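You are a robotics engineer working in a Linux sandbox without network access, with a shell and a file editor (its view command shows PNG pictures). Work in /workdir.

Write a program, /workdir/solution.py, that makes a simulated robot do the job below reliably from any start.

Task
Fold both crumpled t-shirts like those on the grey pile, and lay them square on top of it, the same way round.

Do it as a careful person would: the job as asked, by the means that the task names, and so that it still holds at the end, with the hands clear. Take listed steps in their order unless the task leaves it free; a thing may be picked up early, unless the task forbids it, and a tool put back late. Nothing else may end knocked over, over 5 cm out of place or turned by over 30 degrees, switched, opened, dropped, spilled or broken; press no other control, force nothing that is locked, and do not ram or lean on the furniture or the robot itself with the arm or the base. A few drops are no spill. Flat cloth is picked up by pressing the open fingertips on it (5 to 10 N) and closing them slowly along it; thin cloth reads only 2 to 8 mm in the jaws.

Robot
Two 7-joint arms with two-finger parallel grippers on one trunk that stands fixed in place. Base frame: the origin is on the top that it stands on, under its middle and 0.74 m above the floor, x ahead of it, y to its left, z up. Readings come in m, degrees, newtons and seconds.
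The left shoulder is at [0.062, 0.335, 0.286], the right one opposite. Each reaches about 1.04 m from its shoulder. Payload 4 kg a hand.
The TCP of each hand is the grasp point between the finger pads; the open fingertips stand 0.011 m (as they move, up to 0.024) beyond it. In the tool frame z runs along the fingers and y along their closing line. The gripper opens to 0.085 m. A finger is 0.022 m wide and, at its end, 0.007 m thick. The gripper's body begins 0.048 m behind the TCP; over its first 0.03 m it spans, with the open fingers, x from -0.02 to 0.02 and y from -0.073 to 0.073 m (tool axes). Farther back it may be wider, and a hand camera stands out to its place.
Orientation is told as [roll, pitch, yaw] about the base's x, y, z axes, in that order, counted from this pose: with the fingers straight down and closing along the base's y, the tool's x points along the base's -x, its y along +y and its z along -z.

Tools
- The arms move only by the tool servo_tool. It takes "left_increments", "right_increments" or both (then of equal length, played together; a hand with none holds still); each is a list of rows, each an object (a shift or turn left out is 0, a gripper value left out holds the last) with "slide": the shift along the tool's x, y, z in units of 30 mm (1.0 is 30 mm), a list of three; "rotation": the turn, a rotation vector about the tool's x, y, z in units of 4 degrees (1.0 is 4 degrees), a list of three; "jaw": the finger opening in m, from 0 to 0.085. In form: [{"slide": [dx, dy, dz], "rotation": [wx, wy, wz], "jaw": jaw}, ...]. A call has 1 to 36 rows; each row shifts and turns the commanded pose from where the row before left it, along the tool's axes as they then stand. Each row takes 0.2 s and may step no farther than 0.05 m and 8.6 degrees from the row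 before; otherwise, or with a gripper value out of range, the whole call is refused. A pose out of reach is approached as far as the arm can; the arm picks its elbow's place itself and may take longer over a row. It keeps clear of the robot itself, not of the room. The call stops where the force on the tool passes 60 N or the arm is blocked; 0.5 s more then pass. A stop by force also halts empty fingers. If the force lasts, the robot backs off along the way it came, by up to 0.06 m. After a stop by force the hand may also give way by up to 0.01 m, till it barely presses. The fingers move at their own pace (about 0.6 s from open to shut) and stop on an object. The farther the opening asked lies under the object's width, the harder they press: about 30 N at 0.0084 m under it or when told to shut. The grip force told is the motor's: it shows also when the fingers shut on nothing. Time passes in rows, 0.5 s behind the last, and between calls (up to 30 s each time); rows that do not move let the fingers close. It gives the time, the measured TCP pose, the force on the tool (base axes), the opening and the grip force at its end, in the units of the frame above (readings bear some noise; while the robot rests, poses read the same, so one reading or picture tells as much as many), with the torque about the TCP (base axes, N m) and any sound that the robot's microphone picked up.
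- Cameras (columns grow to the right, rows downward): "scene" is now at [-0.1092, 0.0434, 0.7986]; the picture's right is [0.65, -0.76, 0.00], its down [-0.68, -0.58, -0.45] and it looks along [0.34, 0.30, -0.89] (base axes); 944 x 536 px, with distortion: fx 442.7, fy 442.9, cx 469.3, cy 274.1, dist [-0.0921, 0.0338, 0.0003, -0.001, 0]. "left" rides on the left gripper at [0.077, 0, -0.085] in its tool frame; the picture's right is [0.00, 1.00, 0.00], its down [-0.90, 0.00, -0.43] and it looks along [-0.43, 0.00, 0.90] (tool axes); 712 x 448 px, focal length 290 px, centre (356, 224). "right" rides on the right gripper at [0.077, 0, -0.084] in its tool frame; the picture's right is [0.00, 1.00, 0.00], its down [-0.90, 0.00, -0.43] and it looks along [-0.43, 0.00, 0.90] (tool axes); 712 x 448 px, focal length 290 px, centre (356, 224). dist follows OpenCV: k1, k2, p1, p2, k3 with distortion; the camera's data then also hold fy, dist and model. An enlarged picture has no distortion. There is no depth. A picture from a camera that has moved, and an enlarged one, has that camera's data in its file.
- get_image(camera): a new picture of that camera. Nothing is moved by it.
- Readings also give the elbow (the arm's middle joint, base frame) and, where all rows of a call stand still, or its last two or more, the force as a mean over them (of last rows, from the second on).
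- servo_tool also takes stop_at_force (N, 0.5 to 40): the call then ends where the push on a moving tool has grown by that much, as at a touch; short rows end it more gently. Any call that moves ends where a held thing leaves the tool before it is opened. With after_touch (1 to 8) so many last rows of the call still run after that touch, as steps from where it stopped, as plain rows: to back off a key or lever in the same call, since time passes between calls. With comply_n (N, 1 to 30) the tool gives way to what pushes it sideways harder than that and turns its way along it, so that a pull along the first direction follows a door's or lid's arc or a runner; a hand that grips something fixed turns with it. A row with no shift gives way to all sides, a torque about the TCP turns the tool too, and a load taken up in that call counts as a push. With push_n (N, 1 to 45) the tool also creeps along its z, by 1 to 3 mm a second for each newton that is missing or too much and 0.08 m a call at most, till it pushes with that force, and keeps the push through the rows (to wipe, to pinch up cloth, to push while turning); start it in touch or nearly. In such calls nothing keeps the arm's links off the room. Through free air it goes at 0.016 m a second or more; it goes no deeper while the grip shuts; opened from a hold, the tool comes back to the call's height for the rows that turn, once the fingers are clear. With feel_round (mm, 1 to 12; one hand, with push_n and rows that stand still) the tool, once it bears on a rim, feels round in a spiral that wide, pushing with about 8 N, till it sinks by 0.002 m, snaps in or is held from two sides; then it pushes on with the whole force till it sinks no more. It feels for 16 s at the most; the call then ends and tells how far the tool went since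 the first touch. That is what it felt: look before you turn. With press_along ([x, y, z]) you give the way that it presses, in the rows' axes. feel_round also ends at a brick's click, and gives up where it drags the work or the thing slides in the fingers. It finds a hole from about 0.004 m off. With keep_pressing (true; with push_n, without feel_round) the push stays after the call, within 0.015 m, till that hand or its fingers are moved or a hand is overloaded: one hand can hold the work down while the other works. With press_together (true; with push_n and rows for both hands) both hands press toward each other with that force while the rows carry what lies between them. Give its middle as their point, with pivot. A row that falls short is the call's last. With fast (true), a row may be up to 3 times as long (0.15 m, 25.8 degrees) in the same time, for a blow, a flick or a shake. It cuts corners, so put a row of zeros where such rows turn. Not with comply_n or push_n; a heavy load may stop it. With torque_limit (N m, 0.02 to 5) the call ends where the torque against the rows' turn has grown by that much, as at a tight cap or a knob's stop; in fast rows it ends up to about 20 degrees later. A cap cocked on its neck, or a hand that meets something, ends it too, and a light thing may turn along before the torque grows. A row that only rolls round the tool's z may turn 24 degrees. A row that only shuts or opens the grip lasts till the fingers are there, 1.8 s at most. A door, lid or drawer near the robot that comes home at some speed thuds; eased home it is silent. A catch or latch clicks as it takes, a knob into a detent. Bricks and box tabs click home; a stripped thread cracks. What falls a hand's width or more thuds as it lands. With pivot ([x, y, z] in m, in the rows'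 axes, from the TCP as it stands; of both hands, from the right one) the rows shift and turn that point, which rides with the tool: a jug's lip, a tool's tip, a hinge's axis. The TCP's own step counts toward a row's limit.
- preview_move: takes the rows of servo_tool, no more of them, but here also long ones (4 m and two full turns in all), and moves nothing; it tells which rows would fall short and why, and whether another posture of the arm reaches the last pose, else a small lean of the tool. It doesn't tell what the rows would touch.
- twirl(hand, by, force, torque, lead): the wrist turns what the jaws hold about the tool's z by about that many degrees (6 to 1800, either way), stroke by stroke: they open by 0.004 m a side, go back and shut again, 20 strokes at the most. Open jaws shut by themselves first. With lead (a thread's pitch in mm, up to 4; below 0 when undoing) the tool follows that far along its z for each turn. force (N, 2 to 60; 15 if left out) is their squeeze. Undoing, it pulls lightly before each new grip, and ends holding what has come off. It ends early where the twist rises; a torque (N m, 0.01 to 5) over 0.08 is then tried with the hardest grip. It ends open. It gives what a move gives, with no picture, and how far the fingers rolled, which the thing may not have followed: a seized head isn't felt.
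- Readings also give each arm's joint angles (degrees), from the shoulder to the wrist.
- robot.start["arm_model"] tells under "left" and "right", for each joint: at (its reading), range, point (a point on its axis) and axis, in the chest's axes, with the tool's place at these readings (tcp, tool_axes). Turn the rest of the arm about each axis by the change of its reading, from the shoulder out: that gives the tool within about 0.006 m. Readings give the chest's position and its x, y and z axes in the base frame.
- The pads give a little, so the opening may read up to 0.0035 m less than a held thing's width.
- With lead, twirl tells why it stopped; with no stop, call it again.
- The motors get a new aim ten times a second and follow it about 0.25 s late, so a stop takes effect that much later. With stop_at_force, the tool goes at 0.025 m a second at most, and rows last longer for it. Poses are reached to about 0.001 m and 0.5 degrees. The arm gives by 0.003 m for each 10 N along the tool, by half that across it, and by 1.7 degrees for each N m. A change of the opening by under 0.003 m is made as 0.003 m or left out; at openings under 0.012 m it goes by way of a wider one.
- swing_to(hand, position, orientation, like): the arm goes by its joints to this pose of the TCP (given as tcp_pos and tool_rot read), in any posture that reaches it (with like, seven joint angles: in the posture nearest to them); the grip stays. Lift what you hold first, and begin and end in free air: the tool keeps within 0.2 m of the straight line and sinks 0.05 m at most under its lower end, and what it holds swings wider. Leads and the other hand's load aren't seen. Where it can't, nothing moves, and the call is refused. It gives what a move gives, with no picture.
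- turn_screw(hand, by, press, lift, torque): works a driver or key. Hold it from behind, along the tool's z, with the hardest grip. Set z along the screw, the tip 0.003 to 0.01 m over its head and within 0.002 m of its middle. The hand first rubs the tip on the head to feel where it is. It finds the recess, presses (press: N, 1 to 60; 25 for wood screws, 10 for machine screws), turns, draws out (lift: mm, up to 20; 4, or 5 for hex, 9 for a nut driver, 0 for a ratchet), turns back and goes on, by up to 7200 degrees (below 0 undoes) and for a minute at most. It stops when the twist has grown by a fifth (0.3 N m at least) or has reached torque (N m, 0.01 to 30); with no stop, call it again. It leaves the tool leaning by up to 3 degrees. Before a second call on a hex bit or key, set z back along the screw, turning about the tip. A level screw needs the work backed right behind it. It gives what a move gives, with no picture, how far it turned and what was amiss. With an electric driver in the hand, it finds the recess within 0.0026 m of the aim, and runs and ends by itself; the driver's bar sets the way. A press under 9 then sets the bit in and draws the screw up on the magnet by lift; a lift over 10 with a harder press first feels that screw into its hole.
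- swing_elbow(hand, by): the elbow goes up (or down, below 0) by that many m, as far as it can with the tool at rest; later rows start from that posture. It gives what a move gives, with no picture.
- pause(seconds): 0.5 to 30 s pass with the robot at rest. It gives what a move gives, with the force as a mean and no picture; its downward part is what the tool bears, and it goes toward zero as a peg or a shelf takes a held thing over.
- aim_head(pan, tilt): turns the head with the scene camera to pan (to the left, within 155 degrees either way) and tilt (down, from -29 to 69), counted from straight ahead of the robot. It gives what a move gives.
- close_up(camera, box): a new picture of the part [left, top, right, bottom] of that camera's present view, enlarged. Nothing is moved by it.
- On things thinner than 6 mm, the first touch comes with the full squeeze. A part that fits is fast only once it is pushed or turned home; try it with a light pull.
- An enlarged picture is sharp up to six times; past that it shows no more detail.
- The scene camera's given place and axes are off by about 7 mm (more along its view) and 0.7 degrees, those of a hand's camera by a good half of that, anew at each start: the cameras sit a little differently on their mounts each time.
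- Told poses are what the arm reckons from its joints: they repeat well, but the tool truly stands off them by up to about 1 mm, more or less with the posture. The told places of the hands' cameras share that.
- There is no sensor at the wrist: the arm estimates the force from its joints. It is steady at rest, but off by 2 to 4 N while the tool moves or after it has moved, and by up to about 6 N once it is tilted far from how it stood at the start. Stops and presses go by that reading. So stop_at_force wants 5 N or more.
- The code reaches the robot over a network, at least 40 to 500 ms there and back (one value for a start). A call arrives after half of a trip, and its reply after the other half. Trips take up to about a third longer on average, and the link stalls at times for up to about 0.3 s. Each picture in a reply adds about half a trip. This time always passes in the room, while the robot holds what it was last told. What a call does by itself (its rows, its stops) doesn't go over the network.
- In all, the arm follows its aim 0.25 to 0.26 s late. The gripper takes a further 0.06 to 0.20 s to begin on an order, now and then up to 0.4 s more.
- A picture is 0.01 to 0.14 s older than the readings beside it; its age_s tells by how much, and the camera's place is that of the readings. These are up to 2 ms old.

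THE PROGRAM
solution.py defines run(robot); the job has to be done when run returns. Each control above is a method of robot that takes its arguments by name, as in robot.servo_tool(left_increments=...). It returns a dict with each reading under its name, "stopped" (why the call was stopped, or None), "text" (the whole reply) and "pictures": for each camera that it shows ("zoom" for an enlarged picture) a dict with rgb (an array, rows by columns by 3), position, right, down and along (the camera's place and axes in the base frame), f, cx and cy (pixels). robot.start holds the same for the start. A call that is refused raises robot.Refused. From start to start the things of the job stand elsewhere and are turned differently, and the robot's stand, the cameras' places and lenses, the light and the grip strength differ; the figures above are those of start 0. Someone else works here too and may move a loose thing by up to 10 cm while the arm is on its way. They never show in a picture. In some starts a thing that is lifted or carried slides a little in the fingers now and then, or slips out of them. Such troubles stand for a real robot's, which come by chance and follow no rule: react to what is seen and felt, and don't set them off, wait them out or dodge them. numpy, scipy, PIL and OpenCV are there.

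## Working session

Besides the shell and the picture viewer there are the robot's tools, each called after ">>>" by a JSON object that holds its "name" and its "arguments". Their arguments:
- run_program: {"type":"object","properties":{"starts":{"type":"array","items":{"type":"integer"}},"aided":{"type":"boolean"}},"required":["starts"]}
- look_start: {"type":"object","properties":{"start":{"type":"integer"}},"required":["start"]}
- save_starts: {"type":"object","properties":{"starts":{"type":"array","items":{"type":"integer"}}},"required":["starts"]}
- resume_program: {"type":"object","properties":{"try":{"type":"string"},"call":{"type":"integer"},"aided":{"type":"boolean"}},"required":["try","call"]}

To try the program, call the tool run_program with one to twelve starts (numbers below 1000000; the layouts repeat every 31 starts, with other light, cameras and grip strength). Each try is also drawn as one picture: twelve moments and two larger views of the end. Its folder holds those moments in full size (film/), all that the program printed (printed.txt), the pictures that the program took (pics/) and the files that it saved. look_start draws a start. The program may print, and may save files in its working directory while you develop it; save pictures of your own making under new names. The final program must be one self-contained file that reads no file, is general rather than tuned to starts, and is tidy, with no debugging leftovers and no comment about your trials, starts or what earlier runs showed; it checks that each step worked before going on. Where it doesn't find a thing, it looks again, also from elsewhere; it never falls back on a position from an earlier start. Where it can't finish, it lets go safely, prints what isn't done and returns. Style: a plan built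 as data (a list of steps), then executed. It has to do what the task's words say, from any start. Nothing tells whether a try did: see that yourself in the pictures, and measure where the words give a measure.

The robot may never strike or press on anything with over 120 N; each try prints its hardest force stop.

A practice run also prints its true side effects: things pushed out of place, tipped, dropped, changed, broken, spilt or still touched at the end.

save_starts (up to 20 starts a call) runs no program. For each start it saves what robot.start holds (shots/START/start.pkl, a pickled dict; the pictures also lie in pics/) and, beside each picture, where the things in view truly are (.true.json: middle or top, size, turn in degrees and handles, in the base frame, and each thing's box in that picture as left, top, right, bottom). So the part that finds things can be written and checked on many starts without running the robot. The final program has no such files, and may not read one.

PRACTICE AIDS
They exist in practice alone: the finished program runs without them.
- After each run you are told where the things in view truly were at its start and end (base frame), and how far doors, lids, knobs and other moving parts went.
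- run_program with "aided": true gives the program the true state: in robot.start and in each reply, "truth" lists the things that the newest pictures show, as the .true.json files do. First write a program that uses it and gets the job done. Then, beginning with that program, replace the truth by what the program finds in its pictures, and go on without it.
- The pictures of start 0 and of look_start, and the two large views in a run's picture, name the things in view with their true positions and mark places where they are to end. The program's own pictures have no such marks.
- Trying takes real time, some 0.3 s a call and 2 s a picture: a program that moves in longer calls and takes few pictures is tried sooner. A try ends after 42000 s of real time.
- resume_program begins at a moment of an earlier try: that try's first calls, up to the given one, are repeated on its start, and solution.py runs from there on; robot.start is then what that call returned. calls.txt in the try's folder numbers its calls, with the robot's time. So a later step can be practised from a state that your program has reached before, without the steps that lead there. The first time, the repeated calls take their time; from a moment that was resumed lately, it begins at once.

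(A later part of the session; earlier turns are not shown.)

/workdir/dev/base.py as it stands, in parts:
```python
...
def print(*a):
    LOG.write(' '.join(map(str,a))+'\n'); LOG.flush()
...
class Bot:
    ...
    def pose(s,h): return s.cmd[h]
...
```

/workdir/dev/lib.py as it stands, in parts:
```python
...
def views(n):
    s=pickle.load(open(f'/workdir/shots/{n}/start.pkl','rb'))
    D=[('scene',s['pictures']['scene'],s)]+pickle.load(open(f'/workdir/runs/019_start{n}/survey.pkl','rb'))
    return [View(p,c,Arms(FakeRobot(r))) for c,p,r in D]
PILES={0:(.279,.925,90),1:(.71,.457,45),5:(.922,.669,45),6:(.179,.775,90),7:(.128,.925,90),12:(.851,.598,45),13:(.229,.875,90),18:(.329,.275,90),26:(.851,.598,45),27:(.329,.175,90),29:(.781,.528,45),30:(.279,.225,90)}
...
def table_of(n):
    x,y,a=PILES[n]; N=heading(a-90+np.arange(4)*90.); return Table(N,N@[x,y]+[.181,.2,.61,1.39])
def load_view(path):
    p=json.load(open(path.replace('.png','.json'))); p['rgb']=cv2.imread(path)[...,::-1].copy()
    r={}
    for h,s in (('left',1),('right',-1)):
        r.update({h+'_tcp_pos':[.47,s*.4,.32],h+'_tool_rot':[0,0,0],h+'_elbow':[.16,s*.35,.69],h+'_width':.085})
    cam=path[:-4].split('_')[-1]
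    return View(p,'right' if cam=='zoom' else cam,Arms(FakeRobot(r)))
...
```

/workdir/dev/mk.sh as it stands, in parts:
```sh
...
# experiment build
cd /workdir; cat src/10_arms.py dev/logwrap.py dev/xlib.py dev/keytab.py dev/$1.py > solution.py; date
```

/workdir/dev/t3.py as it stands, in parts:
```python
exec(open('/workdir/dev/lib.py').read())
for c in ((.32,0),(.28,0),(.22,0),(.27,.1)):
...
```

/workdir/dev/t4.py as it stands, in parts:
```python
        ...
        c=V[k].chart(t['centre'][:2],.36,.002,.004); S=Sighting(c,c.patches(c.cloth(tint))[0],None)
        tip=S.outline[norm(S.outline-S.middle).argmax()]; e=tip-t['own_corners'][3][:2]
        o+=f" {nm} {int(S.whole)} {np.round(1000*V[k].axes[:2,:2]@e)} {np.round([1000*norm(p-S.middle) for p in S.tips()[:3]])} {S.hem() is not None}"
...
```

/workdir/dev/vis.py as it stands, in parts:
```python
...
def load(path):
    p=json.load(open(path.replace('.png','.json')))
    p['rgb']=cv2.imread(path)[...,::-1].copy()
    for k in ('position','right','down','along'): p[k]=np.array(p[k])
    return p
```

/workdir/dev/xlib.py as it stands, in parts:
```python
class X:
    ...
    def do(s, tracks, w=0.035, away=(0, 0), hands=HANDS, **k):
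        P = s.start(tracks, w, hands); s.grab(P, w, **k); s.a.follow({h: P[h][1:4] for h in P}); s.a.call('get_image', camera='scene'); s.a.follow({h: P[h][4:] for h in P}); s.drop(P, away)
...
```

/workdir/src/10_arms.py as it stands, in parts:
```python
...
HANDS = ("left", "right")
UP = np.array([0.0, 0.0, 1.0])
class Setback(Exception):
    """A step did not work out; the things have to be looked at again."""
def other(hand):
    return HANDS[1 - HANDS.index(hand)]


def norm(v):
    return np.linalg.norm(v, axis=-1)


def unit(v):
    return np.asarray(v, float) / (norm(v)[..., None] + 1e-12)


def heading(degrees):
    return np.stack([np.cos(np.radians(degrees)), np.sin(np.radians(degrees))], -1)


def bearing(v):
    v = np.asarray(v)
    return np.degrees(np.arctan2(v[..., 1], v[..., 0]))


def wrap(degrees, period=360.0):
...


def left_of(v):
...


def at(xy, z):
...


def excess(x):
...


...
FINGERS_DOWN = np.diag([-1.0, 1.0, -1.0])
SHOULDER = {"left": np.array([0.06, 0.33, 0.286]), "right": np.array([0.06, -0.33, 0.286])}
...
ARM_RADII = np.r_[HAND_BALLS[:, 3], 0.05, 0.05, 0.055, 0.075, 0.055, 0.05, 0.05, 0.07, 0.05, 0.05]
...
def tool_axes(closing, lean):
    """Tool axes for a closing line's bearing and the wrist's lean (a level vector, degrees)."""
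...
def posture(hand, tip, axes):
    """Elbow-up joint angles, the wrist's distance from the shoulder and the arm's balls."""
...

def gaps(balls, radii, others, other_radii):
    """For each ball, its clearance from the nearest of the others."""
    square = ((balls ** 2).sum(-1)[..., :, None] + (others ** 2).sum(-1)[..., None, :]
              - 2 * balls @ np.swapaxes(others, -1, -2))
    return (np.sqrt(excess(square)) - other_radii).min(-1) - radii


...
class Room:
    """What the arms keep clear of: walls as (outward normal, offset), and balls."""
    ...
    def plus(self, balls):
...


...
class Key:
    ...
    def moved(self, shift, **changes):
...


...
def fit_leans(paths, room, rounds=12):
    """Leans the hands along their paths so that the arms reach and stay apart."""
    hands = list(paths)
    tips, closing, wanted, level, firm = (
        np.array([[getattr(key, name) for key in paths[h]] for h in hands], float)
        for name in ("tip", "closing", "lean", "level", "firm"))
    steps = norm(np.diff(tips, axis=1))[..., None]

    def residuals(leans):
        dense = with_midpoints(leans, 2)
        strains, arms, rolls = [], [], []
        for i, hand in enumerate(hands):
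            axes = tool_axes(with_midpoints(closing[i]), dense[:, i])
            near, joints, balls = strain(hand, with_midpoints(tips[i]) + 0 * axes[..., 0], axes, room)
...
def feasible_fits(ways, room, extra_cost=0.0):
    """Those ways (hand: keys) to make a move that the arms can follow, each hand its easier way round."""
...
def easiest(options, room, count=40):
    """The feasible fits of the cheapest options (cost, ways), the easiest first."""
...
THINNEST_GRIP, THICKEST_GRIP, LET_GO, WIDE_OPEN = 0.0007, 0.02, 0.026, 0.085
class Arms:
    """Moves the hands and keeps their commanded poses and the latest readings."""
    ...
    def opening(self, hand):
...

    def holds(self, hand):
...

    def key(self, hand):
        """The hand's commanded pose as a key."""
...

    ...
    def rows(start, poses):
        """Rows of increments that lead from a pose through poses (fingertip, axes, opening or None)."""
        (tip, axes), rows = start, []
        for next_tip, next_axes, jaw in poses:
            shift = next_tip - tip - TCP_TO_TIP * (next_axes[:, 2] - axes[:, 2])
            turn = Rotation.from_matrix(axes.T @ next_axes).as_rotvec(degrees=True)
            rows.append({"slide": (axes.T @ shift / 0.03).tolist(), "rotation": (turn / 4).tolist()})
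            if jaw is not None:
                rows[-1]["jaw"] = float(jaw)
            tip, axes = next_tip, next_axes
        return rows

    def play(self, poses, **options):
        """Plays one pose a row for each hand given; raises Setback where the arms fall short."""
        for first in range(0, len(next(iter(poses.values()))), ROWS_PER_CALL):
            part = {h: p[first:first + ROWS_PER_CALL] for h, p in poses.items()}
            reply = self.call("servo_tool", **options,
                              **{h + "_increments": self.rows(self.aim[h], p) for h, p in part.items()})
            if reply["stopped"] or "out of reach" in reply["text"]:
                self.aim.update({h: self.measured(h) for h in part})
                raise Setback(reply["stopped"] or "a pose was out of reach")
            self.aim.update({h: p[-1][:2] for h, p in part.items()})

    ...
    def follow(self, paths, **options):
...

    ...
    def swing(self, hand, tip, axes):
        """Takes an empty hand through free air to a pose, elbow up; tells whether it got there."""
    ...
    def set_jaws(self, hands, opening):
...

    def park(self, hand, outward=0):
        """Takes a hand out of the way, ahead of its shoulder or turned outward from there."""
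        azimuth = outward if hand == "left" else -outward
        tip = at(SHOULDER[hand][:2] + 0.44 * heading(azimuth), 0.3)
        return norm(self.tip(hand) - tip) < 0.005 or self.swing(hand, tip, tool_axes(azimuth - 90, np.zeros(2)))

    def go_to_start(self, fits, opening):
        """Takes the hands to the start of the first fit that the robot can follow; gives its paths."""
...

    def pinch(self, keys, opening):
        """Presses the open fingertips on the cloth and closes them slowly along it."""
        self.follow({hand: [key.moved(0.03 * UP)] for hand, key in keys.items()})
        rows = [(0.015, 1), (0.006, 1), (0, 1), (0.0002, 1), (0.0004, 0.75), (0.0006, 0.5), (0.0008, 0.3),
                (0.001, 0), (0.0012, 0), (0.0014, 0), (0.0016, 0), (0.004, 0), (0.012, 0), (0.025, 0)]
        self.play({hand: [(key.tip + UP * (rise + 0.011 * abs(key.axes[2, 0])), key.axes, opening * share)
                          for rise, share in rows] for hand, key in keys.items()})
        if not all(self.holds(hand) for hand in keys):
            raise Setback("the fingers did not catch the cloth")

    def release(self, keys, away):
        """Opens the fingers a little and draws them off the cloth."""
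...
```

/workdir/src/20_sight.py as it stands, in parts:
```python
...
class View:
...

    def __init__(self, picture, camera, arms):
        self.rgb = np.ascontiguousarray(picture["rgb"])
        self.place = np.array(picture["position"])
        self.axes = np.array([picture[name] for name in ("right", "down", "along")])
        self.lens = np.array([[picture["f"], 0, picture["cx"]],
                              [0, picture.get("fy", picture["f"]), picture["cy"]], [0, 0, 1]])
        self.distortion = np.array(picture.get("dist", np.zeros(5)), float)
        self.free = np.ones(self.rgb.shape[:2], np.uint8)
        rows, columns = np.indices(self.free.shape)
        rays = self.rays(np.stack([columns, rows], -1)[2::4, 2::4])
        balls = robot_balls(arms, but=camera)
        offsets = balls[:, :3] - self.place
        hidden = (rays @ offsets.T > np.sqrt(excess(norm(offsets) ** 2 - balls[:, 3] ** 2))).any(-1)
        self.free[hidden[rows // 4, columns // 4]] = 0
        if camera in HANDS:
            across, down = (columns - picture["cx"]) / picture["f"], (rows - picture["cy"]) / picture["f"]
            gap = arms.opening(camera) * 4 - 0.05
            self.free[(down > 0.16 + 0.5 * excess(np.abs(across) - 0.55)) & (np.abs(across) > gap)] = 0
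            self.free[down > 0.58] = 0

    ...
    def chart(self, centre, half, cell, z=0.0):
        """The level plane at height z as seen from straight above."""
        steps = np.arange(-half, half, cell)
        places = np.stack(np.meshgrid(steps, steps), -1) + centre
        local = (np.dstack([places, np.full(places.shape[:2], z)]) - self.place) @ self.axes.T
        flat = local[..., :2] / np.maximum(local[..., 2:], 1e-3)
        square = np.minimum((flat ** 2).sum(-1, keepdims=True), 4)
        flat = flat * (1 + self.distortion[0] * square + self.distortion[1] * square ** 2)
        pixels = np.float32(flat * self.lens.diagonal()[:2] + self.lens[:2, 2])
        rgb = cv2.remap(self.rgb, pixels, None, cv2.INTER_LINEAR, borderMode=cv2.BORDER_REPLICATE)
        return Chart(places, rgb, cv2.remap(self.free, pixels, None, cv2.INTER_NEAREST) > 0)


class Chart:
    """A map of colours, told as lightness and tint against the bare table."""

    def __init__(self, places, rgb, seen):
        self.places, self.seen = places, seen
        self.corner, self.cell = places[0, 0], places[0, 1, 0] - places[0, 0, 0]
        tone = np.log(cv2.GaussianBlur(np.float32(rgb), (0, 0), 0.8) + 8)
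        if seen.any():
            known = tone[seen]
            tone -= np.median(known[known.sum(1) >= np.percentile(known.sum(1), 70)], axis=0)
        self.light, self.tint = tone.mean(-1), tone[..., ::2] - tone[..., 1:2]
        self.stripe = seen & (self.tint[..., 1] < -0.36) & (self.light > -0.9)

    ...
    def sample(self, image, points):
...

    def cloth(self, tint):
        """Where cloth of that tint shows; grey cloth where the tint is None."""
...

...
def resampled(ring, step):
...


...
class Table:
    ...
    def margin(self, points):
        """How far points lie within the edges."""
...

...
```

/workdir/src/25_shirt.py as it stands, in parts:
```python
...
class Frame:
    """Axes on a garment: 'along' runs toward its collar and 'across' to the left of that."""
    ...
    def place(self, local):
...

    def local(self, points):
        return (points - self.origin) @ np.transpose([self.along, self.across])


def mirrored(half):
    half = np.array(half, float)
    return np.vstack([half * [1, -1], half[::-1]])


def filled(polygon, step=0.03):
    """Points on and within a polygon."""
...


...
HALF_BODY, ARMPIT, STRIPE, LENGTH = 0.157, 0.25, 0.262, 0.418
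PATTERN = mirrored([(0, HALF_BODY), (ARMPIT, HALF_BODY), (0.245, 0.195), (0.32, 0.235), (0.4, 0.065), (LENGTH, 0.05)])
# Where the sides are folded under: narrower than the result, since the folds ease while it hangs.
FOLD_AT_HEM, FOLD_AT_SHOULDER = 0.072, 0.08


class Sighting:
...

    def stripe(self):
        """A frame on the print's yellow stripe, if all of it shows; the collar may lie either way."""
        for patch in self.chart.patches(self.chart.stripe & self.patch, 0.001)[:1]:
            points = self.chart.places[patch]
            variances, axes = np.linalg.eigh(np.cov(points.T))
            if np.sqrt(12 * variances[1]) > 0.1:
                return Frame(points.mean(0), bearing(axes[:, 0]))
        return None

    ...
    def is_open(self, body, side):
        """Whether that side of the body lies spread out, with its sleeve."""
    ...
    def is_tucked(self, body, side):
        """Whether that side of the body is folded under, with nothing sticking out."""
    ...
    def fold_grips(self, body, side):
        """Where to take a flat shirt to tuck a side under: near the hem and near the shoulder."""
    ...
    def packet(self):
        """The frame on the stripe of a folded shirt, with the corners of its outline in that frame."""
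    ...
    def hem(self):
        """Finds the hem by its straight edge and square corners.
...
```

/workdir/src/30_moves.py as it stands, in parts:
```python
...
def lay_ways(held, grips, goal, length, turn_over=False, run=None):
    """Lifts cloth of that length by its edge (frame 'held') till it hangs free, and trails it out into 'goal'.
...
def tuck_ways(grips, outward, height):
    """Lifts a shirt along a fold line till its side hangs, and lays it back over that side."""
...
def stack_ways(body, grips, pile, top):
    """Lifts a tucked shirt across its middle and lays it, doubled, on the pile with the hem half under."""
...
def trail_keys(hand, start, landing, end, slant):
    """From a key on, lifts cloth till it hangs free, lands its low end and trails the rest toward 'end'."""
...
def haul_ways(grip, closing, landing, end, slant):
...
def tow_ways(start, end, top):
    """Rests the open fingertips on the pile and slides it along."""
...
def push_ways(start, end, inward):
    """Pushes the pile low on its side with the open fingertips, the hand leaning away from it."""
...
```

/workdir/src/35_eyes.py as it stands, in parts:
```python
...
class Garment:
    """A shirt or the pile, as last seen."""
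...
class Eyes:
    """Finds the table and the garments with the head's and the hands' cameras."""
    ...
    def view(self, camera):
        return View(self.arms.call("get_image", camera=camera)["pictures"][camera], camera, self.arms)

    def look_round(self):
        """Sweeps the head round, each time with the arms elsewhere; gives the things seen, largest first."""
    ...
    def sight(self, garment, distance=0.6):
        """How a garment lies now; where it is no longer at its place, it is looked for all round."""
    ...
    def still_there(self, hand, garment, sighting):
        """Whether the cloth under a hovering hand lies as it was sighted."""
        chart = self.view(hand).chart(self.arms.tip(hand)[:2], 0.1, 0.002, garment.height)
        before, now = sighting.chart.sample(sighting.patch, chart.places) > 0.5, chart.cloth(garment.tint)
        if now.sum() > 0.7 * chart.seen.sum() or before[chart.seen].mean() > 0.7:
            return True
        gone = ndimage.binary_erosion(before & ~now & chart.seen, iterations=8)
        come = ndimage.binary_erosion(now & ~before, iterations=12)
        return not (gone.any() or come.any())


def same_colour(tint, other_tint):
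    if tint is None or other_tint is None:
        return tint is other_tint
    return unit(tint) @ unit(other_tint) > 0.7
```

```bash
cd /workdir && python3 - <<'E'
p='src/20_sight.py'; s=open(p).read()
s=s.replace('''    def __init__(self, picture, camera, arms):
        self.rgb = np.ascontiguousarray(picture["rgb"])''','''    def __init__(self, picture, camera, arms, table=None):
        self.rgb, self.table = np.ascontiguousarray(picture["rgb"]), table''')
s=s.replace('''        return Chart(places, rgb, cv2.remap(self.free, pixels, None, cv2.INTER_NEAREST) > 0)''','''        seen = cv2.remap(self.free, pixels, None, cv2.INTER_NEAREST) > 0
        return Chart(places, rgb, seen, seen & (self.table.margin(places) > 0) if self.table else seen)''')
s=s.replace("def __init__(self, places, rgb, seen):","def __init__(self, places, rgb, seen, on_table):").replace('''        if seen.any():
            known = tone[seen]''','''        if on_table.any():
            known = tone[on_table]''')
open(p,'w').write(s)
p='src/35_eyes.py'; s=open(p).read()
s=s.replace("camera, self.arms)","camera, self.arms, self.table)")
a=s.index("        chart = self.view(hand).chart(self.arms.tip"); b=s.index("def same_colour")
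s=s[:a]+'''        below = self.arms.tip(hand)[:2]
        chart = self.view(hand).chart(below, 0.45, 0.003, garment.height)
        before, now = sighting.chart.sample(sighting.patch, chart.places) > 0.5, chart.cloth(garment.tint)
        gone = ndimage.binary_erosion(before & ~now & chart.seen, iterations=5) & ~sighting.on_print(chart.places)
        come = ndimage.binary_erosion(now & ~before, iterations=8)
        return not (gone | come)[norm(chart.places - below) < 0.1].any()


'''+s[b:]
open(p,'w').write(s)
p='src/25_shirt.py'; s=open(p).read()
s=s.replace('''    def stripe(self):''','''    def on_print(self, points):
        return self.chart.sample(self.patch & (self.chart.stripe | (self.chart.light > -0.38)), points) > 0.5

    def stripe(self):''')
s=s.replace('''FOLD_AT_HEM, FOLD_AT_SHOULDER = 0.072, 0.08
''','''FOLD_AT_HEM, FOLD_AT_SHOULDER = 0.078, 0.085
# Where the tucked shirt is taken to be doubled, and how far behind the pile's middle the fingers then end.
WAIST, FOLD_BEHIND_MIDDLE = 0.19, 0.09
''')
open(p,'w').write(s)
p='src/10_arms.py'; s=open(p).read()
s=s.replace('''        """Takes a hand out of the way, ahead of its shoulder or turned outward from there."""
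        azimuth = outward if hand == "left" else -outward
        tip = at(SHOULDER[hand][:2] + 0.44 * heading(azimuth), 0.3)
        return norm(self.tip(hand) - tip) < 0.005 or self.swing(hand, tip, tool_axes(azimuth - 90, np.zeros(2)))
''','''        tip, axes = parked_pose(hand, outward)
        return norm(self.tip(hand) - tip) < 0.005 or self.swing(hand, tip, axes)
''')
s=s.replace('''def gaps(balls''','''def parked_pose(hand, outward=0):
    """A pose out of the way, ahead of the shoulder or turned outward from there."""
    azimuth = outward if hand == "left" else -outward
    return at(SHOULDER[hand][:2] + 0.44 * heading(azimuth), 0.3), tool_axes(azimuth - 90, np.zeros(2))


def parked_balls(hand):
    return np.c_[posture(hand, *parked_pose(hand))[2], ARM_RADII]


def gaps(balls''')
s=s.replace('''    hands = list(paths)
    tips, closing''','''    hands = list(paths)
    if len(hands) == 1:
        room = room.plus(parked_balls(other(hands[0])))
    tips, closing''')
open(p,'w').write(s)
E
cat > src/40_places.py <<'E'


# ------------------------------------------------------------------ where things go on the table

STANDS, STAND_RADIUS = np.array([[0, 0], SHOULDER["left"][:2], SHOULDER["right"][:2]]), 0.048
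BETWEEN_HANDS = np.array([0.3, 0.0])
FLAT_SHIRT = filled(PATTERN)
TRAIL_LENGTH = 0.5
TRAIL = filled(mirrored([(0, 0.02), (0.15, 0.1), (0.35, 0.1), (TRAIL_LENGTH, 0.03)]))


def grid(low, high, step):
    return np.stack(np.meshgrid(*map(np.arange, low, high, (step, step))), -1).reshape(-1, 2)


def stand_clearance(points):
    return norm(points[:, None] - STANDS).min() - STAND_RADIUS


def shortfall(clearance, wanted, least):
    """The cost of a clearance: nothing where it is as wanted, 4 at the least that will do."""
    return np.inf if clearance < least else (2 * excess(wanted - clearance) / (wanted - least)) ** 2


class Site:
    """The table with what lies on it, to tell where else there is room."""

    def __init__(self, table, footprints):
        self.table, self.room = table, Room(table.walls)
        self.taken = cKDTree(np.vstack(footprints)) if footprints else None

    def crowding(self, points, overhang=0.0):
        """The cost of laying something on those points."""
        cost = shortfall(self.table.margin(points).min(), 0.03, -overhang) + shortfall(stand_clearance(points), 0.04, 0.008)
        if self.taken and cost < np.inf:
            cost += shortfall(self.taken.query(points)[0].min(), 0.07, 0.02)
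        return cost


def balls_round(footprint, height):
    """Balls that wrap a low thing."""
    middle = footprint.mean(0)
    rim = footprint[((footprint - middle) @ heading(np.arange(0, 360, 45)).T).argmax(0)]
    return np.c_[rim - 0.06 * unit(rim - middle), np.tile((height - 0.05, 0.05), (len(rim), 1))]


def tuck_fits(body, side, grips, site, height=0.14):
    if site.table.margin(grips).min() < 0.012:
        return []
    return feasible_fits(tuck_ways(grips, side * body.across, height), site.room)


def waist_grips(body):
    return body.place([(WAIST, -0.068), (WAIST, 0.068)])


def first_cost(fits):
    return fits[0].cost if fits else np.inf


def work_poses(site):
    """Poses in which a flat shirt has room and both hands can tuck it, as (cost, cost of laying it so, frame)."""
    poses = []
    for collar in range(0, 360, 15):
        frames = [Frame(middle - LENGTH / 2 * heading(collar), collar) for middle in grid((0.2, -0.24), (0.42, 0.22), 0.015)]
        costs = np.array([site.crowding(frame.place(FLAT_SHIRT), 0.16)
                          + shortfall(site.table.margin(frame.place(mirrored([(0, 0.09), (0.39, 0.09)]))).min(), 0.06, -0.005)
                          + (norm(frame.place((LENGTH / 2, 0)) - BETWEEN_HANDS) / 0.2) ** 2 for frame in frames])
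        if costs.min() < np.inf:
            body = frames[costs.argmin()]
            tucks = [tuck_fits(body, side, body.place([(0.035, side * FOLD_AT_HEM), (0.35, side * FOLD_AT_SHOULDER)]), site)
                     for side in (-1, 1)]
            lay = feasible_fits(lay_ways(body, body.place([(0, -0.14), (0, 0.14)]), body, LENGTH), site.room)
            poses.append((costs.min() + sum(map(first_cost, tucks)) / 2, first_cost(lay), body))
    return sorted((pose for pose in poses if pose[0] + pose[1] < np.inf), key=lambda pose: pose[0] + pose[1])


def stacking_place(table, home, shape, top):
    """Where the pile is to stand for both hands to reach it, and the poses of a flat shirt that go with that."""
    front, along = table.normals[0], table.normals[1]
    free_poses = work_poses(Site(table, []))
    options = [(0, home, work_poses(Site(table, [home.place(shape)])))]
    for inside, aside in itertools.product((0.06, 0.09, 0.13, 0.18), np.arange(0.2, 0.6, 0.03)):
        pile = Frame(front * (table.offsets[0] - inside) + along * (BETWEEN_HANDS @ along + aside), home.collar)
        outline = cKDTree(pile.place(shape))
        poses = [(cost + shortfall(outline.query(body.place(FLAT_SHIRT))[0].min(), 0.09, 0.03), lay, body)
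                 for cost, lay, body in free_poses]
        options.append((3 + Site(table, []).crowding(pile.place(shape), 0.07), pile, poses))

    def bound(option):
        return option[0] + min((cost + lay for cost, lay, _ in option[2]), default=np.inf)

    best = (np.inf, None, [])
    for option in sorted(options, key=bound):
        if bound(option) >= bound(best):
            break
        base, pile, poses = option
        poses = [(cost + first_cost(feasible_fits(stack_ways(body, waist_grips(body), pile, top), Room(table.walls))),
                  lay, body) for cost, lay, body in sorted(poses, key=lambda pose: pose[0] + pose[1])[:6] if cost < np.inf]
        best = min(best, (base, pile, poses), key=bound)
    if best[1] is None:
        raise Setback("there is no room to fold a shirt within reach of both hands")
    return best[1], [(cost, body) for cost, _, body in best[2] if cost < np.inf]


def trail_poses(site, middles, step, preference):
    """Where a shirt can be trailed out, as (cost, frame from the hand's end on), the best first."""
    poses = []
    for middle, collar in itertools.product(middles, range(0, 360, step)):
        frame = Frame(middle - TRAIL_LENGTH / 2 * heading(collar), collar)
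        poses.append((site.crowding(frame.place(TRAIL), 0.03) + preference(middle, collar), frame))
    return sorted((pose for pose in poses if pose[0] < np.inf), key=lambda pose: pose[0])


def trails_between_hands(site):
    return trail_poses(site, grid((0.17, -0.24), (0.4, 0.25), 0.04), 15,
                       lambda middle, collar: (norm(middle - BETWEEN_HANDS) / 0.15) ** 2 + (wrap(collar - 90, 180) / 35) ** 2)


def trails_aside(site, start):
    return trail_poses(site, grid((-0.4, -0.96), (0.8, 1), 0.08), 45,
                       lambda middle, _: ((norm(middle - STANDS[1:]).min() - 0.42) / 0.1) ** 2 + 2 * norm(middle - start))


def next_stop(pile, goal, shape, table, longest):
    """The next place of the pile on its way to a goal, going round the front of the robot's stands."""
    way = goal - pile.origin
    stop = pile.origin + way / np.ceil(norm(way) / longest)
    outline = pile.place(shape) - pile.origin
    least = min(0.02, stand_clearance(outline + pile.origin), stand_clearance(outline + goal)) - 0.002

    def clear(start, end):
        return all(stand_clearance(outline + spot) >= least for spot in np.linspace(start, end, 30))

    for out in np.arange(0, 0.2, 0.005):
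        spot = stop + out * table.normals[0]
        if clear(pile.origin, spot) and clear(spot, goal) and table.margin(spot) > 0.045:
            return spot
    raise Setback("there is no free way for the pile")
E
cat > src/50_job.py <<'E'


# ------------------------------------------------------------------ the job

PILE_TOP, FOLDED_THICKNESS = 0.04, 0.025


class Spoilt(Setback):
    """The shirt no longer lies as the next fold needs it."""


class Job:
    """The steps of the job, each of which looks first and checks its result."""

    def __init__(self, robot):
        self.arms = Arms(robot)
        self.eyes = Eyes(self.arms)
        self.shirts, self.stacked, self.in_hand = [], [], None
        self.pile = self.pile_pose = self.pile_shape = self.pile_under_print = None
        self.home = self.stacking_pose = self.work_poses = None

    # -------------------------------------------------------------- finding the things

    def survey(self):
        things = []
        for seen in self.eyes.look_round():
            things += seen
            coloured = [thing for thing in things if thing[0] is not None]
            shirts = coloured[:1] + [thing for thing in coloured if not same_colour(thing[0], coloured[0][0])][:1]
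            piles = [thing for thing in things if thing[0] is None]
            if len(shirts) == 2 and piles:
                break
        else:
            raise Setback("the two shirts and the pile are not all to be seen")
        self.pile = Garment("the pile", None, piles[0][1], PILE_TOP)
        shirts.sort(key=lambda thing: norm(thing[1] - self.pile.middle))
        self.shirts = [Garment(name, tint, middle, 0.005)
                       for name, (tint, middle, _) in zip(("the first shirt", "the second shirt"), shirts)]
        for shirt in self.shirts:
            self.eyes.sight(shirt)
        print_frame, low, high = self.eyes.sight(self.pile, 0.45).packet()
        self.pile_under_print = Frame((low + high) / 2, 0)
        length, width = (high - low) / 2 + 0.006
        self.pile_shape = filled(mirrored([(-length, width), (length, width)]))
        self.pile_pose = self.home = print_frame.carrying(self.pile_under_print)

    def choose_places(self):
        self.stacking_pose, self.work_poses = stacking_place(self.eyes.table, self.home, self.pile_shape,
                                                             PILE_TOP + FOLDED_THICKNESS)

    def find_pile(self):
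        """The pile's pose, from the print of the shirt on its top."""
        print_frame, _, _ = self.eyes.sight(([self.pile] + self.stacked)[-1], 0.45).packet()
        self.pile_pose = print_frame.carrying(self.pile_under_print)
        return self.pile_pose

    @property
    def top(self):
        return PILE_TOP + FOLDED_THICKNESS * len(self.stacked)

    def site(self, but, reserved=()):
        """The table with all that lies on it, but for one garment."""
        things = [(shirt.footprint, 0.07) for shirt in self.shirts if shirt is not but and shirt not in self.stacked]
        if but is not self.pile:
            things.append((self.pile_pose.place(self.pile_shape), self.top + 0.01))
        site = Site(self.eyes.table, [footprint for footprint, _ in things] + list(reserved))
        for thing in things:
            site.room = site.room.plus(balls_round(*thing))
        return site

    # -------------------------------------------------------------- handling cloth

    def carry(self, shirt, sighting, fits, opening):
        """Pinches the shirt, takes it along the first of the fits that will do, and lets it go."""
        paths = self.arms.go_to_start(fits, opening)
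        if not all(self.eyes.still_there(hand, shirt, sighting) for hand in paths):
            raise Setback(f"{shirt.name} has been moved")
        self.in_hand = shirt
        self.arms.pinch({hand: keys[1] for hand, keys in paths.items()}, opening)
        self.arms.follow({hand: keys[2:-1] for hand, keys in paths.items()})
        end, before = (np.mean([keys[i].tip[:2] for keys in paths.values()], 0) for i in (-2, -5))
        self.arms.release({hand: keys[-2] for hand, keys in paths.items()}, 0.012 * unit(end - before))
        self.in_hand = None
        self.arms.follow({hand: keys[-1:] for hand, keys in paths.items()})
        shirt.middle = (end + before) / 2

    def let_go(self):
        """Frees the hands wherever they are; a shirt that hangs from one is laid on the table first."""
        arms = self.arms
        holding = [hand for hand in HANDS if self.in_hand and arms.holds(hand) and arms.tip(hand)[2] > 0.04][:1]
        for hand in HANDS:
            if hand not in holding:
                arms.set_jaws([hand], max(LET_GO, arms.opening(hand)))
                arms.follow({hand: [arms.key(hand).moved(excess(HOVER - arms.tip(hand)[2]) * UP)]})
                arms.park(hand)
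        shirt, self.in_hand = self.in_hand, None
        for hand in holding:
            site, start = self.site(shirt), arms.key(hand)
            fits = [fit_leans({hand: [start] + trail_keys(hand, start, trail.place((TRAIL_LENGTH, 0)), trail.origin, 0)},
                              site.room) for _, trail in trails_between_hands(site)[:10]]
            keys = min(fits, key=lambda fit: fit.cost).paths[hand]
            arms.follow({hand: keys[1:]})
            arms.release({hand: keys[-1]}, np.zeros(2))
            arms.follow({hand: [keys[-1].moved(HOVER * UP)]})
            shirt.middle = BETWEEN_HANDS

    def haul_fits(self, sighting, site, trails, choice=0):
        """Ways to take a shirt by a tip and trail it out along one of the trails."""
        tips = [tip for tip in sighting.tips() if site.table.margin(tip) > 0.015]
        for tip in tips[choice:] + tips[:choice] + [sighting.middle]:
            fits = easiest([(cost + 4 * slant + abs(twist) / 45,
                             haul_ways(tip, bearing(tip - sighting.middle) + twist, trail.place((TRAIL_LENGTH, 0)),
                                       trail.origin, slant))
                            for cost, trail in trails[:12] for slant in (0, 0.4) for twist in (0, 90)], site.room, 48)
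            if fits:
                return fits
        return []

    def ends_fits(self, sighting, site):
        """Ways to hang a trailed-out shirt by its two ends and lay it so that its hem shows."""
        grips = np.array(max(itertools.product(sighting.tips(), repeat=2), key=lambda pair: norm(pair[1] - pair[0])))
        half, length = norm(grips[1] - grips[0]) / 2, 0.34
        if half < 0.17 or site.table.margin(grips).min() < 0.015:
            return []
        held = Frame(grips.mean(0), wrap(bearing(grips[1] - grips[0]) + 90, 180))
        options = []
        for run in (length, 0.28, 0.22):
            shape = filled(mirrored([(0, half), (0.1, half), (0.12, HALF_BODY), (run - 0.02, HALF_BODY)]))
            for end, collar in itertools.product(grid((0.08, -0.2), (0.3, 0.3), 0.025), range(-60, 61, 15)):
                goal = Frame(end, collar)
                cost = (site.crowding(goal.place(shape)) + 25 * (length - run) + (collar / 45) ** 2
                        + (norm(goal.place((0.15, 0)) - BETWEEN_HANDS) / 0.15) ** 2)
                options.append((cost, lay_ways(held, grips, goal, length, run=run)))
        return easiest(options, site.room)

    def hem_fits(self, sighting, site):
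        """Ways to hang a shirt by its hem and lay it flat, face up."""
        found = sighting.hem()
        if found is None:
            return []
        held, (low, high) = found
        grips = held.place([(HEM_BITE, low + 0.014), (HEM_BITE, high - 0.014)])
        face_down = not sighting.shows_print()
        if high - low < 2 * HALF_BODY - 0.05:
            goals = [Frame(end, collar) for end in grid((0.08, -0.2), (0.3, 0.3), 0.03) for collar in range(-60, 61, 15)]
            options = [(site.crowding(goal.place(FLAT_SHIRT), 0.2) + (goal.collar / 45) ** 2
                        + (norm(goal.place((0.2, 0)) - BETWEEN_HANDS) / 0.15) ** 2,
                        lay_ways(held, grips, goal, LENGTH, turn_over)) for goal in goals for turn_over in (False, True)]
        else:
            options = [(cost + 30 * (turn_over != face_down), lay_ways(held, grips, body, LENGTH, turn_over))
                       for cost, body in self.work_poses for turn_over in (False, True)]
        return easiest(options, site.room)

    # -------------------------------------------------------------- the steps for a shirt

    def set_aside(self, index):
        """Takes a shirt out of the room that the other one and the pile will need."""
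        shirt = self.shirts[index]
        reserved = [min(self.work_poses, key=lambda pose: pose[0])[1].place(FLAT_SHIRT),
                    BETWEEN_HANDS + grid((-0.2, -0.25), (0.2, 0.26), 0.05)]
        reserved += [Frame(spot, self.home.collar).place(self.pile_shape)
                     for spot in np.linspace(self.home.origin, self.stacking_pose.origin, 8)]
        for _ in range(4):
            sighting, site = self.eyes.sight(shirt), self.site(shirt, reserved)
            if site.taken.query(shirt.footprint)[0].min() > 0.02:
                return
            fits = self.haul_fits(sighting, site, trails_aside(site, shirt.middle))
            self.carry(shirt, sighting, fits, 0.035)
        raise Setback(f"{shirt.name} is still in the way")

    def ready_to_fold(self, sighting, site):
        body = sighting.body()
        return (body is not None and all(sighting.is_open(body, side) for side in (-1, 1))
                and all(tuck_fits(body, side, sighting.fold_grips(body, side), site) for side in (-1, 1))
                and feasible_fits(stack_ways(body, waist_grips(body), self.stacking_pose, self.top), Room(site.table.walls)))

    def spread(self, index):
        """Gets a shirt flat and face up between the hands: by a tip, then by two ends, then by the hem."""
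        shirt, done = self.shirts[index], []
        for _ in range(12):
            sighting, site = self.eyes.sight(shirt), self.site(shirt)
            if self.ready_to_fold(sighting, site):
                return
            move, fits = "hem", self.hem_fits(sighting, site) if done[-4:] != ["hem"] * 4 else []
            if not fits and done[-1:] in ([], ["haul"]):
                move, fits = "ends", self.ends_fits(sighting, site)
            if not fits:
                move, fits = "haul", self.haul_fits(sighting, site, trails_between_hands(site), done.count("haul") % 3)
            self.carry(shirt, sighting, fits, 0.03 if move == "hem" else 0.035)
            done.append(move)
        raise Setback(f"{shirt.name} does not come to lie flat")

    def tuck_sides(self, index):
        """Folds both sides with their sleeves under, first the one farther from the table's edge."""
        shirt = self.shirts[index]
        for _ in range(4):
            sighting, site = self.eyes.sight(shirt), self.site(shirt)
            body = sighting.body()
            if body is None:
                break
            sides = [side for side in (-1, 1) if not sighting.is_tucked(body, side)]
            if not sides:
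                return
            side = min(sides, key=lambda side: side * body.across @ site.table.normals[0])
            fits = tuck_fits(body, side, sighting.fold_grips(body, side), site)
            if not fits or not all(sighting.is_open(body, side) for side in sides):
                break
            self.carry(shirt, sighting, fits, 0.03)
        raise Spoilt(f"the sides of {shirt.name} are not folded under")

    def stack(self, index):
        """Doubles a tucked shirt onto the pile."""
        shirt = self.shirts[index]
        sighting = self.eyes.sight(shirt)
        body = sighting.body()
        if body is None or not all(sighting.is_tucked(body, side) for side in (-1, 1)):
            raise Spoilt(f"{shirt.name} has come unfolded")
        pile = self.find_pile()
        fits = feasible_fits(stack_ways(body, waist_grips(body), pile, self.top), self.site(self.pile).room if False else Room(self.eyes.table.walls))
        if not fits:
            raise Spoilt(f"{shirt.name} cannot be carried from where it lies")
        self.carry(shirt, sighting, fits, 0.042)
        shirt.middle, shirt.height = pile.origin, self.top + 0.015
        print_frame, _, _ = self.eyes.sight(shirt, 0.45).packet()
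        self.stacked.append(shirt)
        self.pile_under_print = Frame(print_frame.local(pile.origin), pile.collar - print_frame.collar)

    # -------------------------------------------------------------- the steps for the pile

    def tow_pile(self, pile, stop):
        """Slides the bare pile with the fingertips resting on its top."""
        ahead = 0.035 * unit(stop - pile.origin)
        fits = feasible_fits(tow_ways(pile.origin + ahead, stop + ahead, PILE_TOP), self.site(self.pile).room)
        (hand, (_, start, end, above)), = self.arms.go_to_start(fits, 0.06).items()
        self.arms.follow({hand: [start.moved(0.025 * UP, speed=0.2)]})
        self.arms.touch_down(hand, 0.04)
        pressed = (self.arms.tip(hand)[2] - 0.0015 - PILE_TOP) * UP
        self.arms.follow({hand: [start.moved(pressed), end.moved(pressed), end.moved(pressed), above]})

    def push_pile(self, pile, goal, stop):
        """Pushes the pile by its lowest shirt, so that the folded ones on it are not touched."""
        way = goal.local(stop) - goal.local(pile.origin)
        axis = np.abs(way).argmax()
        way[1 - axis] = np.clip(way[1 - axis], -0.33 * abs(way[axis]), 0.33 * abs(way[axis]))
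        inward = np.sign(way[axis]) * (goal.along, goal.across)[axis]
        start = pile.origin - inward * (self.pile_shape[:, axis].max() + 0.007)
        fits = feasible_fits(push_ways(start, start + goal.place(way) - goal.origin, inward), self.site(self.pile).room)
        paths = self.arms.go_to_start(fits, 0.06)
        self.arms.follow({hand: keys[1:] for hand, keys in paths.items()})

    def slide_pile(self, goal, tolerance):
        for _ in range(8):
            pile = self.find_pile()
            if norm(pile.origin - goal.origin) < tolerance:
                return
            stop = next_stop(pile, goal.origin, self.pile_shape, self.eyes.table, 0.25)
            if self.stacked:
                self.push_pile(pile, goal, stop)
            else:
                self.tow_pile(pile, stop)
        raise Setback("the pile does not slide to its place")

    def fetch_pile(self):
        self.slide_pile(self.stacking_pose, 0.025)

    def return_pile(self):
        self.slide_pile(self.home, 0.015)

    def withdraw(self):
        if not all([self.arms.park(hand) for hand in HANDS]):
            raise Setback("the hands are not clear")


@dataclass
class Step:
    title: str
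    action: callable
    arguments: tuple = ()
    restart: int = None  # the step to go back to if the shirt is spoilt


def make_plan(job):
    plan = [Step("find the shirts and the pile", job.survey),
            Step("choose where to fold", job.choose_places),
            Step("set the second shirt aside", job.set_aside, (1,))]
    for index, name in enumerate(("first", "second")):
        restart = len(plan)
        plan += [Step(f"spread the {name} shirt", job.spread, (index,)),
                 Step(f"fold the sides of the {name} shirt under", job.tuck_sides, (index,), restart),
                 Step(f"have the pile within reach for the {name} shirt", job.fetch_pile),
                 Step(f"lay the {name} shirt on the pile", job.stack, (index,), restart)]
    return plan + [Step("put the pile back in its place", job.return_pile),
                   Step("take the hands away", job.withdraw)]


def execute(plan, job, tries=4):
    """Runs the steps in turn, trying again after a setback; gives the steps that are left undone."""
    index, setbacks = 0, [0] * len(plan)
    while index < len(plan) and setbacks[index] < tries:
        step = plan[index]
        try:
            step.action(*step.arguments)
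            index += 1
        except Setback as setback:
            print(f"Setback in '{step.title}': {setback}")
            setbacks[index] += 1
            if isinstance(setback, Spoilt) and setbacks[index] < tries:
                index = step.restart
            for _ in range(tries):
                try:
                    job.let_go()
                    break
                except Setback as further:
                    print(f"Setback in letting go: {further}")
    return plan[index:]


def run(robot):
    job = Job(robot)
    plan = make_plan(job)
    undone = execute(plan[:-2], job)
    undone += execute(plan[-2:], job) if job.home else []
    for step in undone:
        print(f"Not done: {step.title}")
E
python3 - <<'E'
p='/workdir/src/50_job.py'; s=open(p).read()
s=s.replace("self.site(self.pile).room if False else Room(self.eyes.table.walls)","Room(self.eyes.table.walls)")
open(p,'w').write(s)
p='/workdir/src/25_shirt.py'; s=open(p).read()
s=s.replace('''        return (points - self.origin) @ np.transpose([self.along, self.across])
''','''        return (points - self.origin) @ np.transpose([self.along, self.across])

    def carrying(self, local):
        return Frame(self.place(local.origin), self.collar + local.collar)
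''')
s=s.replace('''    def stripe(self):''','''    def shows_print(self):
        return (self.chart.stripe & self.patch).sum() * self.chart.cell ** 2 > 0.0001

    def stripe(self):''')
s=s.replace("# Where the sides are folded","HEM_BITE = 0.006\n# Where the sides are folded")
open(p,'w').write(s)
p='/workdir/src/10_arms.py'; s=open(p).read()
s=s.replace('''    def pinch(self''','''    def touch_down(self, hand, depth):
        """Lowers a hand till it meets something."""
        try:
            self.follow({hand: [self.key(hand).moved(-depth * UP, speed=0.012)]}, stop_at_force=5)
        except Setback:
            return
        raise Setback("the fingers met nothing")

    def pinch(self''')
open(p,'w').write(s)
E
```

```text
(no output)
```

```bash
cd /workdir && cat > dev/mock.py <<'E'
exec(open('/workdir/dev/lib.py').read())
import traceback
YAW=(1,3,4,5,9,11,12,16,26,29)
FRONT={**{n:.51 for n in(2,17,18,19,20,23,27,28)},**{n:.46 for n in(0,8,14,15,21,24,25,30)},13:.41,6:.36,10:.36,22:.36,7:.31,**{n:.36 for n in YAW}}
def truth(n):
    T={}
    for f in glob.glob(f'/workdir/shots/{n}/pics/*.true.json'):
        for t in json.load(open(f))['things']: T[t['name'][:3]]=t
    return T
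class World:
    def __init__(s,n):
        T=truth(n); s.rng=np.random.default_rng(n+int(sys.argv[2]) if len(sys.argv)>2 else n)
        if n not in PILES or n==2:
            a=45 if n in YAW else 90; PILES[n]=(*(heading(a-90)*(FRONT[n]-.181)+heading(a)*(heading(a)@T['tea']['centre'][:2]+.3)),a)
        s.table=table_of(n); s.pile=Frame(np.array(PILES[n][:2]),PILES[n][2]+91); s.home=s.pile.origin.copy(); s.S={}; s.top=None
        for k in('red','tea'):
            c=np.array(T[k]['centre'][:2]); F=Frame(c,bearing(T[k]['own_corners'][3][:2]-c))
            s.S[k]=dict(poly=F.place(np.vstack([[.135,0],.1*heading(np.arange(40,330,20))])),body=None,up=False)
COL=dict(red=(130,62,75),tea=(50,88,90),grey=(90,97,112))
class MView:
    def chart(s,centre,half,cell,z=0):
        st=np.arange(-half,half,cell); P=np.stack(np.meshgrid(st,st),-1)+centre; on=W.table.margin(P)>0
        im=np.where(on[...,None],220,150).repeat(3,2).astype(np.uint8); fill=lambda p,c:cv2.fillPoly(im,[np.int32(np.round((p-P[0,0])/cell))],c)
        fill(W.pile.place(mirrored([(-.109,.089),(.109,.089)])),COL[W.top or 'grey']); fill(W.pile.place(mirrored([(-.059,.061),(-.045,.061)])),(215,170,85))
        for k,S in W.S.items():
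            fill(S['poly'],COL[k])
            if S['up']: fill(S['body'].place(mirrored([(STRIPE-.007,.061),(STRIPE+.007,.061)])),(215,170,85))
        return Chart(P,im,on|True,on)
Eyes.view=lambda s,c:MView()
class MRobot:
    class Refused(Exception): pass
    def __init__(s,n): s.start=pickle.load(open(f'/workdir/shots/{n}/start.pkl','rb')); s.r=dict(s.start); s.n=0
    def out(s,**k): s.n+=1; return {**s.r,'stopped':None,'text':'',**k}
    def aim_head(s,**k): return s.out()
    pause=preview_move=aim_head
    def swing_to(s,hand,position,orientation,like): s.r[hand+'_tcp_pos']=position; s.r[hand+'_tool_rot']=orientation; return s.out()
    def servo_tool(s,**k):
        for h in HANDS:
            p=np.array(s.r[h+'_tcp_pos']); R=Rotation.from_euler('xyz',s.r[h+'_tool_rot'],degrees=True).as_matrix()@FINGERS_DOWN
            for r in k.get(h+'_increments',[]):
                assert norm(np.array(r['slide']))*.03<=.05 and norm(np.array(r['rotation']))*4<=8.6,r
                p=p+R@r['slide']*.03; R=R@Rotation.from_rotvec(np.array(r['rotation'])*4,degrees=True).as_matrix()
                if 'jaw' in r: assert 0<=r['jaw']<=.085,r; s.r[h+'_width']=max(.003,r['jaw']+.0002)
            s.r[h+'_tcp_pos']=p.tolist(); s.r[h+'_tool_rot']=Rotation.from_matrix(R@FINGERS_DOWN).as_euler('xyz',degrees=True).tolist()
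        return s.out(stopped='force' if 'stop_at_force' in k else None)
_carry=Job.carry
def carry(s,shirt,sighting,fits,*a,**kw):
    fr=sys._getframe(1); name=fr.f_locals.get('move',fr.f_code.co_name); k='red' if shirt.tint[0]>0 else 'tea'; S=W.S[k]
    OUT.append(f"{name[:4]} "+(f"{fits[0].cost:.0f}/{fits[0].worst:.1f}" if fits else 'NONE'))
    _carry(s,shirt,sighting,fits,*a,**kw); P=list(fits[0].paths.values()); m=lambda i:np.mean([p[i].tip[:2] for p in P],0)
    if len(P)==1:
        S.update(poly=Frame(m(-2),bearing(m(-4)-m(-2))).place(mirrored([(-.015,.005),(.15,.09),(.3,.09),(.45,.005)])),up=False); OUT[-1]+=str(np.round((m(-2)+m(-4))/2,2))
    elif name in('ends','hem'):
        ln=lambda i:P[1][i].tip[:2]-P[0][i].tip[:2]
        d=left_of(unit(ln(-2))); sg=np.sign(d@(m(-5)-m(-2))); d*=sg
        if name=='ends': B=Frame(m(-5),bearing(-d)); up=W.rng.random()<.5; poly=np.minimum(PATTERN,[norm(m(-5)-m(-2)),1])
        else: B=Frame(m(-2)-d*.01,bearing(d)); up=S['up']^(sg!=np.sign(left_of(ln(1))@S['body'].along)); poly=PATTERN; OUT[-1]+=f' c{B.collar%360:.0f}{np.round(B.place((.21,0)),2)}'
        S.update(poly=B.place(poly),body=B,up=up)
    elif name.startswith('tuck'):
        sd=fr.f_locals['side']; L=S['body'].local(resampled(S['poly'],.005)); L[:,1]=sd*np.minimum(sd*L[:,1],.09); S['poly']=S['body'].place(L)
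    else: W.top=k; del W.S[k]; OUT[-1]+=str(np.round(W.pile.origin,2))
Job.carry=carry
_go=Arms.go_to_start
def go(s,fits,*a):
    name=sys._getframe(1).f_code.co_name
    if 'pile' in name:
        OUT.append(name[:3]+(f" {list(fits[0].paths)[0][0]}{fits[0].cost:.0f}/{fits[0].worst:.1f}" if fits else ' NONE'))
        if fits: k=list(fits[0].paths.values())[0]; W.pile.origin=W.pile.origin+(k[-1].tip-k[0].tip)[:2]
    return _go(s,fits,*a)
Arms.go_to_start=go
for n in eval(sys.argv[1]):
    W=World(n); OUT=[]; t=time.time(); _p=print; print=lambda x:OUT.append('!'+x.split(':')[-1][:25]) if 'Setback' in x or not OUT[-1].startswith('!') else None
    R=MRobot(n)
    try: run(R)
    except Exception: OUT.append(traceback.format_exc()[-500:])
    print=_p; print(n,'%.0fs'%(time.time()-t),R.n,' | '.join(dict.fromkeys(OUT)),'END' if not W.S and norm(W.pile.origin-W.home)<.02 else 'FAIL',flush=True)
E
export OMP_NUM_THREADS=1 OPENBLAS_NUM_THREADS=1; (python3 dev/mock.py 23,1 & python3 dev/mock.py 27,6; wait)
```

```text
27 44s 191 haul 5/0.6[ 0.33 -0.24] | ends 3/0.2 | hem 25/1.0 c270[ 0.36 -0.2 ] | tuck 2/0.5 | tuck 0/0.1 | stac 9/0.8[0.33 0.18] | haul 7/0.9[ 0.33 -0.24] | hem 16/0.3 c270[ 0.37 -0.2 ] | tuck 2/0.4 END
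23 88s 212 set_ 10/0.8[-0.16 -0.16] | haul 3/0.4[0.29 0.04] | ends 2/0.2 | hem 12/0.7 c60[ 0.26 -0.04] | tuck 1/0.1 | tow l0/0.0 | stac 6/0.5[0.38 0.44] | haul 9/0.4[0.33 0.  ] | pus l1/0.4 END
1 85s 285 set_ 5/0.6[-0.24 -0.08] | haul 2/0.2[0.25 0.08] | ends 5/0.7 | hem 45/0.8 c210[0.29 0.07] | haul 2/0.2[0.29 0.04] | ends 3/0.4 | hem 23/0.6 c240[0.27 0.12] | tuck 1/0.4 | tuck 0/0.1 | tow l0/0.0 | stac 18/1.0[0.64 0.32] | ends 7/0.9 | hem 15/0.8 c210[0.29 0.07] | tuck 0/0.0 | stac 8/0.9[0.64 0.32] | pus l0/0.2 END
6 225s 637 set_ 9/0.9[-0.24 -0.  ] | haul 10/1.0[ 0.21 -0.04] | ends 9/1.0 | haul 3/0.2[ 0.21 -0.04] | ends 8/0.7 | haul 4/0.3[0.25 0.  ] | ends 7/0.2 | ! the first shirt does not FAIL
```

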